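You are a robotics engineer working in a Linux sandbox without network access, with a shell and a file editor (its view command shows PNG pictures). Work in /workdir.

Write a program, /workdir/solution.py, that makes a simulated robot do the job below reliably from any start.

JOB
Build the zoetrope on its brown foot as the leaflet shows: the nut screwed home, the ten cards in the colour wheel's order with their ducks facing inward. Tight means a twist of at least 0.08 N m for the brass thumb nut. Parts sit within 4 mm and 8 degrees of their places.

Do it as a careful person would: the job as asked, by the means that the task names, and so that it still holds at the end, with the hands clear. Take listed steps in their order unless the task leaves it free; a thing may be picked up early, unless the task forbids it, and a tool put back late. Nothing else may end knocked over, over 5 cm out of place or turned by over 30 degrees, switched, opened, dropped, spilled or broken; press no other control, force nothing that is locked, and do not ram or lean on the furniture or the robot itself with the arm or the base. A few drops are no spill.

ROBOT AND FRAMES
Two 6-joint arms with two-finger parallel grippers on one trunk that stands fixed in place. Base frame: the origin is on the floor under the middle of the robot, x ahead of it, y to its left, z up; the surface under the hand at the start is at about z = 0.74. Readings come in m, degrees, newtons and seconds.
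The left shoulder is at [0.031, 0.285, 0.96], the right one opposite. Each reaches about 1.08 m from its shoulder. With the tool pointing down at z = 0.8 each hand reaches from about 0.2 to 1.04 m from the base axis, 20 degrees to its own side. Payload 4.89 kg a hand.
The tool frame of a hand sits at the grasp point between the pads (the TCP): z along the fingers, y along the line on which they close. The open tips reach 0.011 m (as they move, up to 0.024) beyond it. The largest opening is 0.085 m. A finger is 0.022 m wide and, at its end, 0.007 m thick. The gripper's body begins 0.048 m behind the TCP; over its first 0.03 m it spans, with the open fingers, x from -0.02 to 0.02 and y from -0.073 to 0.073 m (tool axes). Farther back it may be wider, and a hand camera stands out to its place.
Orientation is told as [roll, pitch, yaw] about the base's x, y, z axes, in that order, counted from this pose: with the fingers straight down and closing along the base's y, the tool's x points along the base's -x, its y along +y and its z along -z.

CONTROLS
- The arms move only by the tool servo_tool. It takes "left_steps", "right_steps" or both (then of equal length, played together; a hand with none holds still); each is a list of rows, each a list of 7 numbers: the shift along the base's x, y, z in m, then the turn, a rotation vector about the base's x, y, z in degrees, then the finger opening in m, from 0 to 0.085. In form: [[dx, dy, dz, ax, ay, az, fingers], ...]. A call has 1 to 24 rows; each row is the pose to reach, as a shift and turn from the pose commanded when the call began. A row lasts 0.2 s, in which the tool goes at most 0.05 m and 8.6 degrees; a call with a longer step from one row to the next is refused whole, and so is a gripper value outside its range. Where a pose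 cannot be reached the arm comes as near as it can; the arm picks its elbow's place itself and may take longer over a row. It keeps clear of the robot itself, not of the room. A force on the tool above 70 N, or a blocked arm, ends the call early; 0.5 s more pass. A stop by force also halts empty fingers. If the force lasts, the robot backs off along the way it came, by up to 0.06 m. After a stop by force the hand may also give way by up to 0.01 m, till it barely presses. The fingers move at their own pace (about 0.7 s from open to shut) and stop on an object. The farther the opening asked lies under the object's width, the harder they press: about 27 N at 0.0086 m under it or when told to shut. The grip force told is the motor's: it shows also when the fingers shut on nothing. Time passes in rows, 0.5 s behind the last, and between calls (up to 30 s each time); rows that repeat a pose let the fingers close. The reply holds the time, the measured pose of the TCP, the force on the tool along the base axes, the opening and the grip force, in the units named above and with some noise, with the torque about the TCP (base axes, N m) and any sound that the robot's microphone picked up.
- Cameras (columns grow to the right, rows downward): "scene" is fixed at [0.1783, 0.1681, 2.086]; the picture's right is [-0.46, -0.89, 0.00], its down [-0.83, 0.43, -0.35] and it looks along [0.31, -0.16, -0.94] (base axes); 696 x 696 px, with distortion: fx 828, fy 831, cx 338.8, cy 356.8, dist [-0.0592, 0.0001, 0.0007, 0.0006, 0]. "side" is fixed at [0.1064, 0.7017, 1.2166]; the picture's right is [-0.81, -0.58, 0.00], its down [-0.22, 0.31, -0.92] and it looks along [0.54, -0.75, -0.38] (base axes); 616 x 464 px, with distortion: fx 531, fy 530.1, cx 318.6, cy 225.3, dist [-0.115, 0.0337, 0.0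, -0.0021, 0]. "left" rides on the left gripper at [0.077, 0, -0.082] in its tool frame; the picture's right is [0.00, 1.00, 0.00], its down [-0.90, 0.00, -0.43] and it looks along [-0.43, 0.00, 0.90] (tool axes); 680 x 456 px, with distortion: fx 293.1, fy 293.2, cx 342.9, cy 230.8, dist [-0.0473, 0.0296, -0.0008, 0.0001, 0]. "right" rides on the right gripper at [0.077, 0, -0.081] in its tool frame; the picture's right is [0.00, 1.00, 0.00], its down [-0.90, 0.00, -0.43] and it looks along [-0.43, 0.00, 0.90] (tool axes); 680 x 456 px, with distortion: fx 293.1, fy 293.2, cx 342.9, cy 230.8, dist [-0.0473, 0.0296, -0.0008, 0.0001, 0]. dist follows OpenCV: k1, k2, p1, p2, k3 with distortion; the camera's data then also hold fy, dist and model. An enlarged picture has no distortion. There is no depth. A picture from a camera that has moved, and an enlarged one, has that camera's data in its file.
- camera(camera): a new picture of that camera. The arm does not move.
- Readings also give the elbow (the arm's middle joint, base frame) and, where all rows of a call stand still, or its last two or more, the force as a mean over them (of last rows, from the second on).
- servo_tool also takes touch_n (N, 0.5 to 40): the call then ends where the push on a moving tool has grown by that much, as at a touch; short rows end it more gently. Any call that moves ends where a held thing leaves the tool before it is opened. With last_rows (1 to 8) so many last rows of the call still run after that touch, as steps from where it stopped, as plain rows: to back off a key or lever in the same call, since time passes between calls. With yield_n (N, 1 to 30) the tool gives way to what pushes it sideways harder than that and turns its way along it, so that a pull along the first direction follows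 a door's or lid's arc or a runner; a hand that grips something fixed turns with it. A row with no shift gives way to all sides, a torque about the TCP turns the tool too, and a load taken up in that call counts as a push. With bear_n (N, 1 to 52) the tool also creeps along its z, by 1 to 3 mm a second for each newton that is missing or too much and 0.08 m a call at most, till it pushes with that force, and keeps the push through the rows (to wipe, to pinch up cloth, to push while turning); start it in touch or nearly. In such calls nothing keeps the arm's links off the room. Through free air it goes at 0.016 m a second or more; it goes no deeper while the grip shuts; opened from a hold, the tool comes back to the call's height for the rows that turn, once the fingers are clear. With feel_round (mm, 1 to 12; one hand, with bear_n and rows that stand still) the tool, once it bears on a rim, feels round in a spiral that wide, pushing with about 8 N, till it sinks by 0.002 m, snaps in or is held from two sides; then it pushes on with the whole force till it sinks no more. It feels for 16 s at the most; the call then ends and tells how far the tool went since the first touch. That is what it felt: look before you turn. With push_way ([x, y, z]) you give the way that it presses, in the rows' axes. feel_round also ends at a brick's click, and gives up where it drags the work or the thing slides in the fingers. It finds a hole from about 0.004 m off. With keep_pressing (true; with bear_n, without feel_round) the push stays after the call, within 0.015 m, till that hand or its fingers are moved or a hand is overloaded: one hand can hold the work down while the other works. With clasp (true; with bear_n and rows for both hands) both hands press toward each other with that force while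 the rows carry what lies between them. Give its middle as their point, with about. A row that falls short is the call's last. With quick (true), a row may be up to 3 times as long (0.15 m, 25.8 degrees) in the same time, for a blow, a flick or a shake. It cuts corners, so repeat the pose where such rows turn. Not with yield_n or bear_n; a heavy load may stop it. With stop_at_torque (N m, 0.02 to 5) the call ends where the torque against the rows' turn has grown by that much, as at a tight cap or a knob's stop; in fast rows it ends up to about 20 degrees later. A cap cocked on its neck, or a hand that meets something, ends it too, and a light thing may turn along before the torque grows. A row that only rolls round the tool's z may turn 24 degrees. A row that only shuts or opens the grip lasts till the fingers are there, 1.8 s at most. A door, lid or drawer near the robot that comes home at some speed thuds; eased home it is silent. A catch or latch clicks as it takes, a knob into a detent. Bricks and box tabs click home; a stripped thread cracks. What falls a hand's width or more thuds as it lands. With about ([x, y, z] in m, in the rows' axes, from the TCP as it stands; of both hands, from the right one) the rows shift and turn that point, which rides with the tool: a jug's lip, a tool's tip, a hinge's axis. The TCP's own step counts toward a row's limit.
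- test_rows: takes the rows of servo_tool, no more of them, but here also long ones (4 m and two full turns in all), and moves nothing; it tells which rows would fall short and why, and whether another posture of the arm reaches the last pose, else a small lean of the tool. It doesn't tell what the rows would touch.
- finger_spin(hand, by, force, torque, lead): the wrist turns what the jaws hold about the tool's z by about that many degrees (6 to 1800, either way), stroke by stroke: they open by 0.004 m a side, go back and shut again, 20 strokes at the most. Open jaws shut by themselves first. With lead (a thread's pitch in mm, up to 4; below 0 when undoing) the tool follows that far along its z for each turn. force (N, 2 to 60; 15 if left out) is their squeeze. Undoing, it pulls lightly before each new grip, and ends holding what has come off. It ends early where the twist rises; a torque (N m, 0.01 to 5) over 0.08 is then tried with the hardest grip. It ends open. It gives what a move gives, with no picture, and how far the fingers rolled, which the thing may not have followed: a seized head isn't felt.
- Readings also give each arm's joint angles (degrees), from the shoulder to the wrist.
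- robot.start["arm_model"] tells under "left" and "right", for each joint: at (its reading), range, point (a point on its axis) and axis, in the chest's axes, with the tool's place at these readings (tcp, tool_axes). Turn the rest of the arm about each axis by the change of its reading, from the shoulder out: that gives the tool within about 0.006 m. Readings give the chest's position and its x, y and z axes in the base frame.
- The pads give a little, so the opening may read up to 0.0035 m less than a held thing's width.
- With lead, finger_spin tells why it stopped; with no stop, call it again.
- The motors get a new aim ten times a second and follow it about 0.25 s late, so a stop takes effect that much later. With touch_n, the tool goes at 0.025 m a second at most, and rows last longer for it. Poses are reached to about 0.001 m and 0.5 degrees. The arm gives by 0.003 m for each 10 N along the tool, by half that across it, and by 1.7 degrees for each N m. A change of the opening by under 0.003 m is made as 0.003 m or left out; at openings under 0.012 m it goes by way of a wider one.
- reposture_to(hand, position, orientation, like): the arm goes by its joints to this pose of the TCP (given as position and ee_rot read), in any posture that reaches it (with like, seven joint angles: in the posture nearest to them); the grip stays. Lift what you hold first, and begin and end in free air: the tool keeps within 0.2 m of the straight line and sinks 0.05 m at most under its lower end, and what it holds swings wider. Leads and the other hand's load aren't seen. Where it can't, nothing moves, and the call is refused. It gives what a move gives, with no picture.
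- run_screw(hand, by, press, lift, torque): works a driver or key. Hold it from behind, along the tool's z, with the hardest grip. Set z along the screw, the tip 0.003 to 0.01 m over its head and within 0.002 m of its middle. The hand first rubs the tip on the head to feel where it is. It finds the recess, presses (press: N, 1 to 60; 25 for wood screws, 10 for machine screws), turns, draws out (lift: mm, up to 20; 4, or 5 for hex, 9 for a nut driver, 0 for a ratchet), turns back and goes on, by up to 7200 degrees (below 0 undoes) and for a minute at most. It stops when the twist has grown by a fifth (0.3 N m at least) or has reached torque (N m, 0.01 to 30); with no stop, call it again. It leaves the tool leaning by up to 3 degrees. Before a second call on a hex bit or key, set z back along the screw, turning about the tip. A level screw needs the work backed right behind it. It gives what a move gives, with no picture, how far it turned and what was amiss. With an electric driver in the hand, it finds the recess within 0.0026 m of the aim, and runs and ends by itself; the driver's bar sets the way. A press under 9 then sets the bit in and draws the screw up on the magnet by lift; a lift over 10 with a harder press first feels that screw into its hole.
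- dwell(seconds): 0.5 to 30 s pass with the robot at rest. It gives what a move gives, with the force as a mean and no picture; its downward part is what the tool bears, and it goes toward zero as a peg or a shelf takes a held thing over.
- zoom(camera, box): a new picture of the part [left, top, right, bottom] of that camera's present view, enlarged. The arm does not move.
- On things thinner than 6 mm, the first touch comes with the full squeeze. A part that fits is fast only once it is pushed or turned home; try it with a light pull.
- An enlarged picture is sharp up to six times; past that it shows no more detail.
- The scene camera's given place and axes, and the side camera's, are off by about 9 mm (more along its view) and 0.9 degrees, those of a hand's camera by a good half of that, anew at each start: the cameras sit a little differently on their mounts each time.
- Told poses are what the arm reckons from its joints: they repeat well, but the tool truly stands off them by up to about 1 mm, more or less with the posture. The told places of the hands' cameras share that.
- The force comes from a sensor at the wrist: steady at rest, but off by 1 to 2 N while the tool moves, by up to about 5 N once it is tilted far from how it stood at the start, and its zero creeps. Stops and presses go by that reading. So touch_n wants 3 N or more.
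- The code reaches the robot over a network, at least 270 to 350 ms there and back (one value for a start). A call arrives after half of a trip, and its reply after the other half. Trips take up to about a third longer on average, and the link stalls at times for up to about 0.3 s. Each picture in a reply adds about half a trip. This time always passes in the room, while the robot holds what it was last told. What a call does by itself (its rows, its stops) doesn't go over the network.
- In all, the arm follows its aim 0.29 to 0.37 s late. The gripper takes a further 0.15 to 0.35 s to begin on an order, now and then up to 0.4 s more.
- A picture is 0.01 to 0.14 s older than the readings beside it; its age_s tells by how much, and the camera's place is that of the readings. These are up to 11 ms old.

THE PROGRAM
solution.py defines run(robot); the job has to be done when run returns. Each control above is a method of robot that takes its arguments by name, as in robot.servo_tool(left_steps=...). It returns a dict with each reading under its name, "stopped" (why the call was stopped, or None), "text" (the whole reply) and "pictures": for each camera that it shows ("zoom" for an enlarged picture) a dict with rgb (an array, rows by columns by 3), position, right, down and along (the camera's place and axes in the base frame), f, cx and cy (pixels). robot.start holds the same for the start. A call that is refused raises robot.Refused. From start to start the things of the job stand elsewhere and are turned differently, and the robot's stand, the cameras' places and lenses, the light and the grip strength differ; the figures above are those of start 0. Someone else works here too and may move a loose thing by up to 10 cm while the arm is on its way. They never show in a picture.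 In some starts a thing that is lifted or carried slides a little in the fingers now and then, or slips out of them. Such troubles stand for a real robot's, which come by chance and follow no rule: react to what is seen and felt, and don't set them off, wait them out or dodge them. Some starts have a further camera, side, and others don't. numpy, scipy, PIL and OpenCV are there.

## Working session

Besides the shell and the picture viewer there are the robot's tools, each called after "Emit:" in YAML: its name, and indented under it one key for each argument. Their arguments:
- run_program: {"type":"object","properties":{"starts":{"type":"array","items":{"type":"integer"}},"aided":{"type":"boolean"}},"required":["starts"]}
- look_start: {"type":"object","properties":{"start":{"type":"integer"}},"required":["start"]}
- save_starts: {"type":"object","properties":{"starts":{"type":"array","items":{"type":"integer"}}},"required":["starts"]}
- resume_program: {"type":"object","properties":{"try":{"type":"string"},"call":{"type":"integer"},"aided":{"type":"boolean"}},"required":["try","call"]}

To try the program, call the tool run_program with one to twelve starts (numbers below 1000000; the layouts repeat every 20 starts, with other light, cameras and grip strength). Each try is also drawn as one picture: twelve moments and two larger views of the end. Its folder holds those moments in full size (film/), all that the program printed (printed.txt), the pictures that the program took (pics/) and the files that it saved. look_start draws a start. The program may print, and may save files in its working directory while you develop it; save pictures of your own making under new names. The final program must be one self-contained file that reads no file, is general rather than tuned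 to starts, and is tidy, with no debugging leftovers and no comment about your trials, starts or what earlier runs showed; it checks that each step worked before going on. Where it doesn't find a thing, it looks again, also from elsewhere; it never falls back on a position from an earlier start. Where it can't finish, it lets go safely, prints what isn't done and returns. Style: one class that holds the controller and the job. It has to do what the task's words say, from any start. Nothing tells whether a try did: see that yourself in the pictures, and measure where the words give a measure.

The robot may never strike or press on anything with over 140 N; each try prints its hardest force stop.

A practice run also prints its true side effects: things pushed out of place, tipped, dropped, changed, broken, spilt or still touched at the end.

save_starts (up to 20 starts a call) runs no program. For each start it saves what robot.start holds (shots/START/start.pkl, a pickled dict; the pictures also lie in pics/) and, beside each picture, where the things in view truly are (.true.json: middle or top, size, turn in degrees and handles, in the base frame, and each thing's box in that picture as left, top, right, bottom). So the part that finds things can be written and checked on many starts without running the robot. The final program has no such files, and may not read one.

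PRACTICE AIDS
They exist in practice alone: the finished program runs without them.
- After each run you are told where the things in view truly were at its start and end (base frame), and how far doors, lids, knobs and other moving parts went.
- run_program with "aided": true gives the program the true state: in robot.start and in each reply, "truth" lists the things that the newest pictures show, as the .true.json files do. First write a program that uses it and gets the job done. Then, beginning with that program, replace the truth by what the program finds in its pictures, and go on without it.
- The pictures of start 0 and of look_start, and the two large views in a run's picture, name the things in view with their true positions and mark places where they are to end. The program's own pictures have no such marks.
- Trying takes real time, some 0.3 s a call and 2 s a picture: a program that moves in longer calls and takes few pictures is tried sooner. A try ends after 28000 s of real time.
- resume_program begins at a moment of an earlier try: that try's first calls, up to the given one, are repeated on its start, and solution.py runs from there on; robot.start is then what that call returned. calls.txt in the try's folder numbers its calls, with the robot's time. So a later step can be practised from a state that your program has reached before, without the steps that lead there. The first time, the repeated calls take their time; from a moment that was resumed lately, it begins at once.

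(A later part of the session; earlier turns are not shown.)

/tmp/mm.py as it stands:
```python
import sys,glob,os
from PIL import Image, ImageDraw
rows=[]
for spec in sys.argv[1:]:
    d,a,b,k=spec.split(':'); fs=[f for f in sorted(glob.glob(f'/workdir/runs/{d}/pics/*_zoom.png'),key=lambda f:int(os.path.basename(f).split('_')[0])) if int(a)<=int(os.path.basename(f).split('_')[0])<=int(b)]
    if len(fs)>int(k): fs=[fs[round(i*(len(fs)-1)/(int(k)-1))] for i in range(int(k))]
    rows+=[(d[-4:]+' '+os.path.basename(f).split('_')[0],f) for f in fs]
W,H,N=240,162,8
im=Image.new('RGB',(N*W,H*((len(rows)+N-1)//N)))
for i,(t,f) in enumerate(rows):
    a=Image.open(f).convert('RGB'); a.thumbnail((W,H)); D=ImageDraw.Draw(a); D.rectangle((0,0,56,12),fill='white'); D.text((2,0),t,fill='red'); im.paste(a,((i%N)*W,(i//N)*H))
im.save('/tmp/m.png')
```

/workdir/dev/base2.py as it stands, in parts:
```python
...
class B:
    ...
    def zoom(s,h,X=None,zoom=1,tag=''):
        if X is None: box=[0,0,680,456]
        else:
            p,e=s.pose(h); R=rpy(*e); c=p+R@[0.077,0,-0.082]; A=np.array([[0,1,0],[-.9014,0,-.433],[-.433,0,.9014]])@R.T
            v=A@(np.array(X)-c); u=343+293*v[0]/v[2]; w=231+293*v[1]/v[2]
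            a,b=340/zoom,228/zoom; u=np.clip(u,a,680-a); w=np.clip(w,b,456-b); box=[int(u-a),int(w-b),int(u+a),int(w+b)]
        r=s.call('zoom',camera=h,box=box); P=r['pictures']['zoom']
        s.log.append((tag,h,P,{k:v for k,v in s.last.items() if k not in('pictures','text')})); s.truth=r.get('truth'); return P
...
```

View /tmp/m.png

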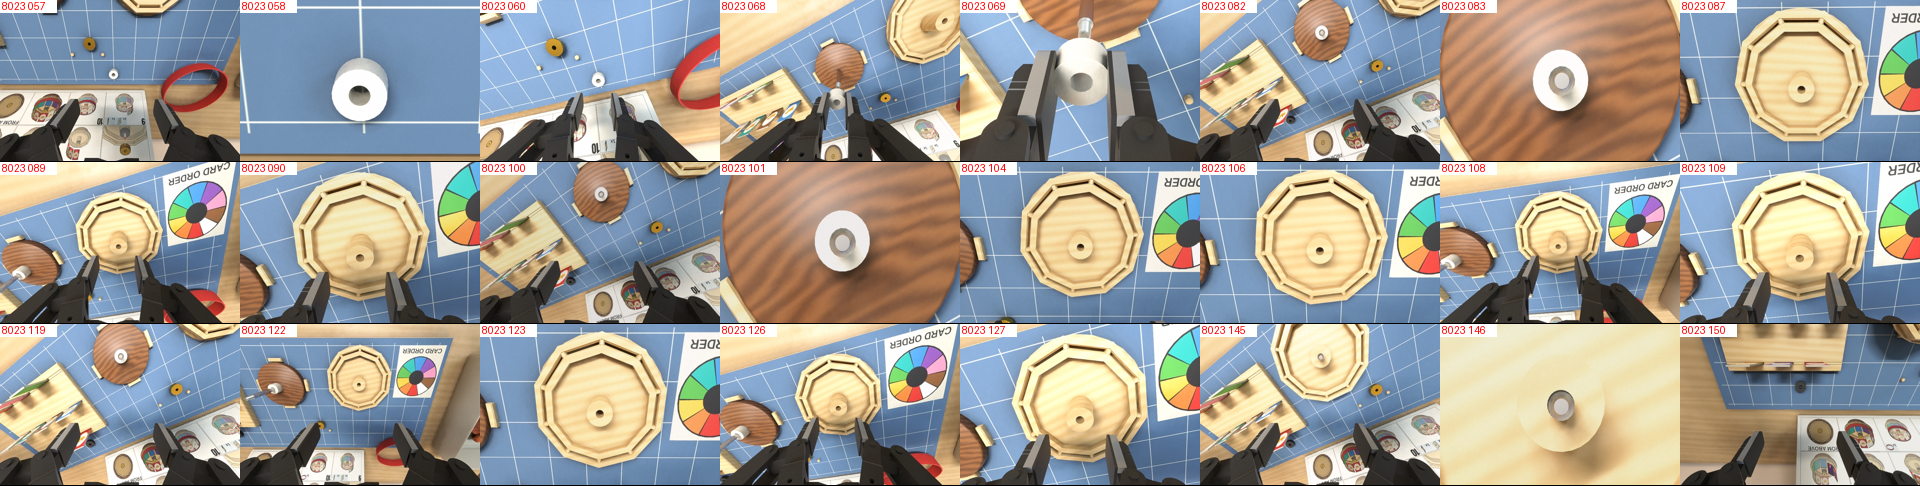

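```bash
cd /workdir/dev; cat > probe048.py <<'EOF'
def run(robot):
    print(robot.start["text"])
    robot.zoom(camera="left", box=[170, 200, 510, 428])
    robot.zoom(camera="right", box=[170, 200, 510, 428])
EOF
cp probe048.py /workdir/solution.py; sed -n '/def set_fingers/,/def loaded/p' src/b_robot.py | head -40
```

```text
    def set_fingers(self, hand, opening):
        self.opening[hand] = opening
        self.held[hand] = None
        self.state = self.robot.servo_tool(**{hand + "_steps": [[0, 0, 0, 0, 0, 0, opening]] * 2})

    def width(self, hand):
        return self.state[hand + "_grip_width"]

    def holds(self, hand, name):
        """Whether the fingers press on something as thick as this."""
        least = thickness_of(name) - 0.0015 if squeeze_for(name) else max(thickness_of(name) - 0.0045, 0.0012)
        return least < self.width(hand) < thickness_of(name) + 0.003 and self.state[hand + "_finger_force"] > 2.5

    def loaded(self, hand):
```

Emit:
resume_program:
  try: "047_start8023"
  call: 506

```text
start 8023: the program ran to its end; ended at 1029 s after 2 calls; force stops 1, the hardest at 70 N; side effects: none; picture: runs/048_start8023/film.png
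truly, at the start (base frame, m): bearing bead middle [0.911, 0.109, 0.763], turned -45.0 degrees; drum disc middle [0.71, 0.18, 0.776], turned -90.0 degrees; picture card middle [0.83, -0.19, 0.796], turned -90.0 degrees; picture card middle [0.68, -0.31, 0.796], turned -90.0 degrees; picture card middle [0.83, -0.31, 0.796], turned -90.0 degrees; picture card middle [0.68, -0.19, 0.796], turned -90.0 degrees; picture card middle [0.755, -0.28, 0.796], turned -90.0 degrees; picture card middle [0.755, -0.16, 0.796], turned -90.0 degrees; picture card middle [0.83, -0.25, 0.796], turned -90.0 degrees; picture card middle [0.68, -0.25, 0.796], turned -90.0 degrees; picture card middle [0.755, -0.22, 0.796], turned -90.0 degrees; picture card middle [0.755, -0.34, 0.796], turned -90.0 degrees; drum band middle [0.958, 0.313, 0.766], turned -32.0 degrees; thick washer middle [0.881, -0.217, 0.76], turned 27.0 degrees; brass thumb nut middle [0.841, 0.06, 0.763], turned 72.0 degrees; zoetrope foot middle [0.72, -0.015, 0.807], turned -90.0 degrees
truly, at the end (base frame, m): bearing bead middle [0.72, -0.015, 0.789], turned -19.0 degrees; drum disc middle [0.72, -0.014, 0.816], turned -153.0 degrees; picture card middle [0.675, -0.06, 0.836], turned 135.0 degrees; picture card middle [0.657, -0.023, 0.837], turned 99.0 degrees; picture card middle [0.665, 0.017, 0.839], turned 63.0 degrees; picture card middle [0.693, 0.046, 0.838], turned 27.0 degrees; picture card middle [0.734, 0.053, 0.837], turned -9.0 degrees; picture card middle [0.767, 0.032, 0.836], turned -45.0 degrees; picture card middle [0.787, 0.0, 0.838], turned -80.0 degrees; picture card middle [0.782, -0.043, 0.837], turned -116.0 degrees; picture card middle [0.751, -0.071, 0.837], turned -153.0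 degrees; picture card middle [0.71, -0.082, 0.836], turned 171.0 degrees; drum band middle [0.886, 0.063, 0.768], turned -39.0 degrees; thick washer middle [0.72, -0.014, 0.84], turned -22.0 degrees; brass thumb nut middle [0.72, -0.015, 0.852], turned -6.0 degrees; zoetrope board middle [0.78, -0.015, 0.756], turned -90.0 degrees
time_s: 1028.0
left_position: [0.8743, 0.1358, 0.7964]
left_ee_rot: [0.0, 0.2, 10.8]
left_wrist_force: [-0.5, -0.6, 0.7]
left_ft_torque: [0.09, -0.06, -0.02]
left_grip_width: 0.0239
left_finger_force: 0.1
left_joint angles: [10.3, 62.8, 0.0, 44.3, 106.9, 90.0, 21.1]
left_elbow: [0.431, 0.3462, 1.1541]
right_position: [0.6808, -0.3139, 0.9858]
right_ee_rot: [0.4, -0.1, 0.1]
right_wrist_force: [-0.7, 0.7, 0.3]
right_ft_torque: [-0.12, -0.09, -0.04]
right_grip_width: 0.0853
right_finger_force: 0.0
right_joint angles: [-2.8, 20.0, 0.0, 89.6, 109.7, 89.6, -2.8]
right_elbow: [0.206, -0.4201, 1.359]
left joints allow a turn about the tool's z of: [190.0, -150.0]
chest position: [0.0002, -0.0003, 0.9599]
chest axes: [[1.0, 0.0, 0.0], [0.0, 1.0, 0.0], [0.0, 0.0, 1.0]]
stops so far: 1, the hardest at 70 N
```

```bash
cd /workdir/dev; cp final_046.py /workdir/solution.py; cmp final.py /workdir/solution.py && echo restored
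```

```text
restored
```

```bash
cd /workdir/dev; cmp /workdir/solution.py ../runs/047_start8198/solution.py && cmp /workdir/solution.py ../runs/046_start7000/solution.py && echo "same as tested"; python3 -m py_compile /workdir/solution.py && echo compiles; grep -n "open(\|pickle\|truth\|DBG\|print(" /workdir/solution.py; python3 /tmp/mm.py 047_start8001:522:522:1 047_start8023:777:777:1 047_start8045:515:515:1 047_start8067:509:509:1 047_start8089:508:508:1 047_start8110:524:524:1 047_start8132:535:535:1 047_start8154:1089:1089:1 047_start8177:573:573:1 047_start8198:535:535:1 047_start8132:58:80:6 047_start8177:143:165:8 047_start8177:330:383:8 047_start8198:112:135:8 047_start8001:117:163:8
```

```text
same as tested
compiles
2089:                print("Stopped:", trouble)
2092:        print("Not done: " + ", ".join(missing) if missing else "The zoetrope is built.")
```

View /tmp/m.png

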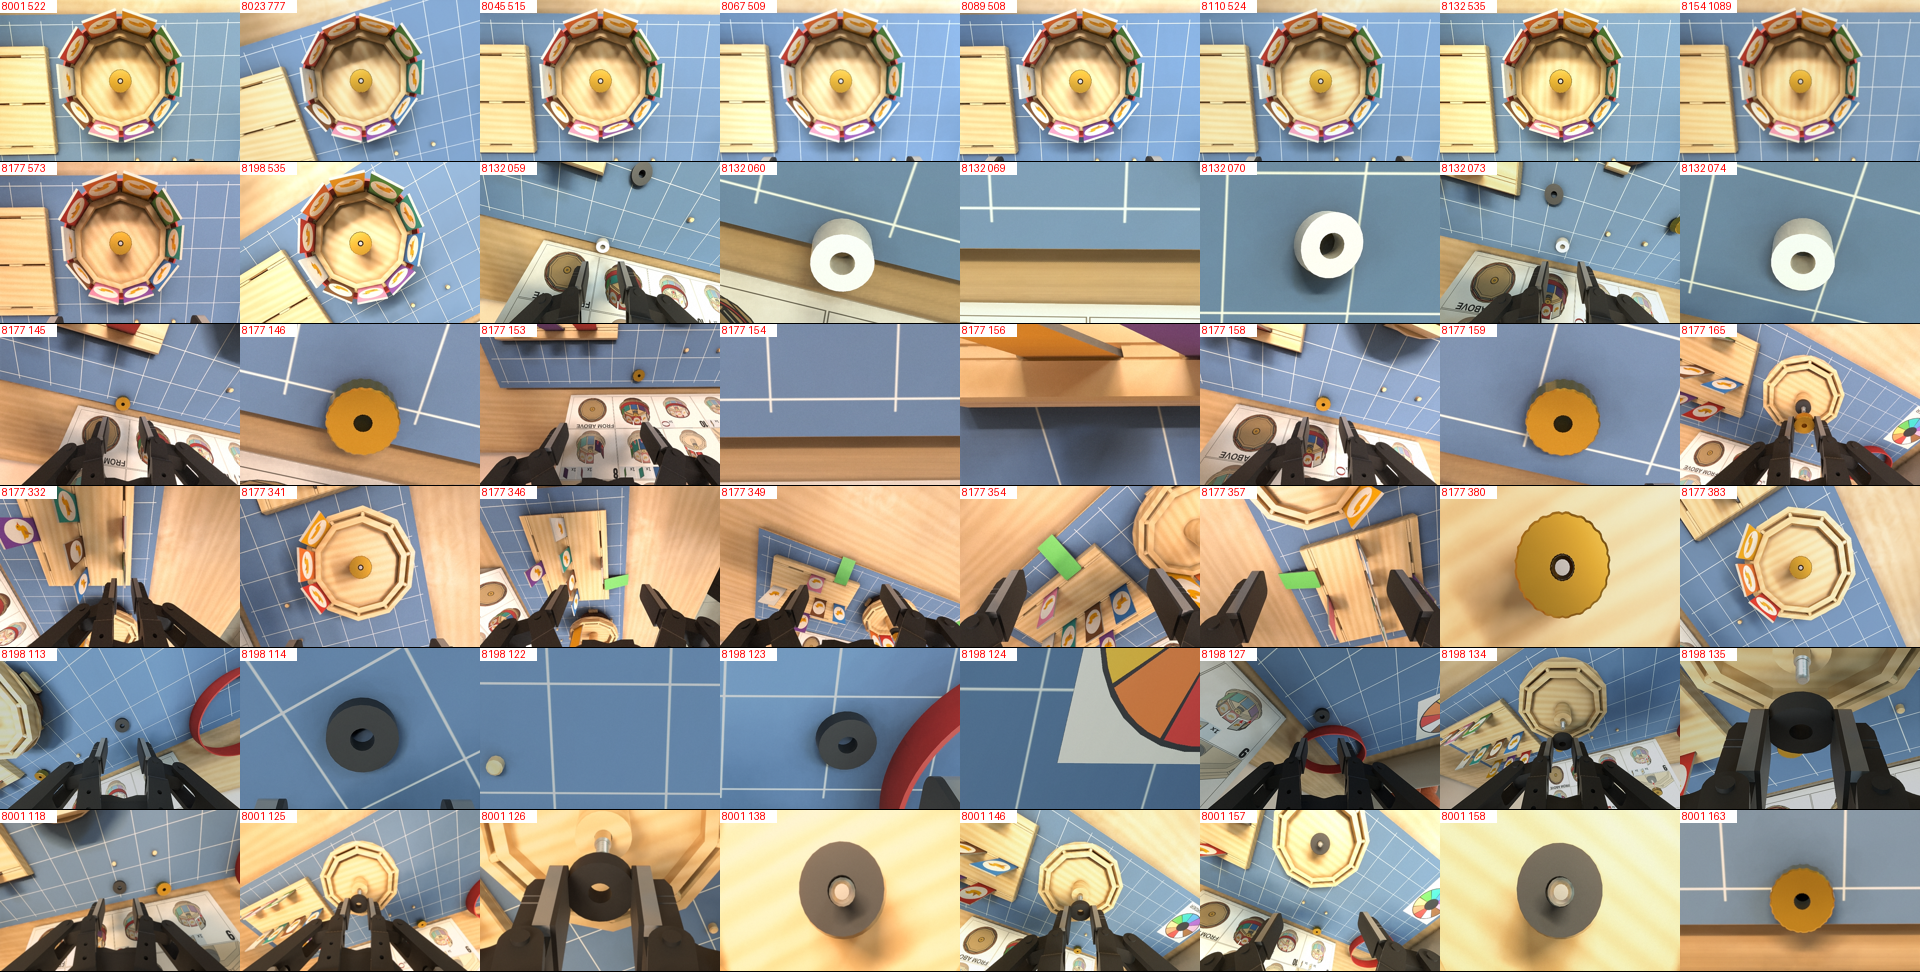

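```bash
cd /workdir && cmp solution.py dev/final_046.py && echo identical && python3 -c "import ast;ast.parse(open('solution.py').read());print('parses')" && grep -nE "open\(|truth|imwrite|pickle|np\.(save|load)" solution.py; wc -l solution.py
```

```text
identical
parses
2096 solution.py
```

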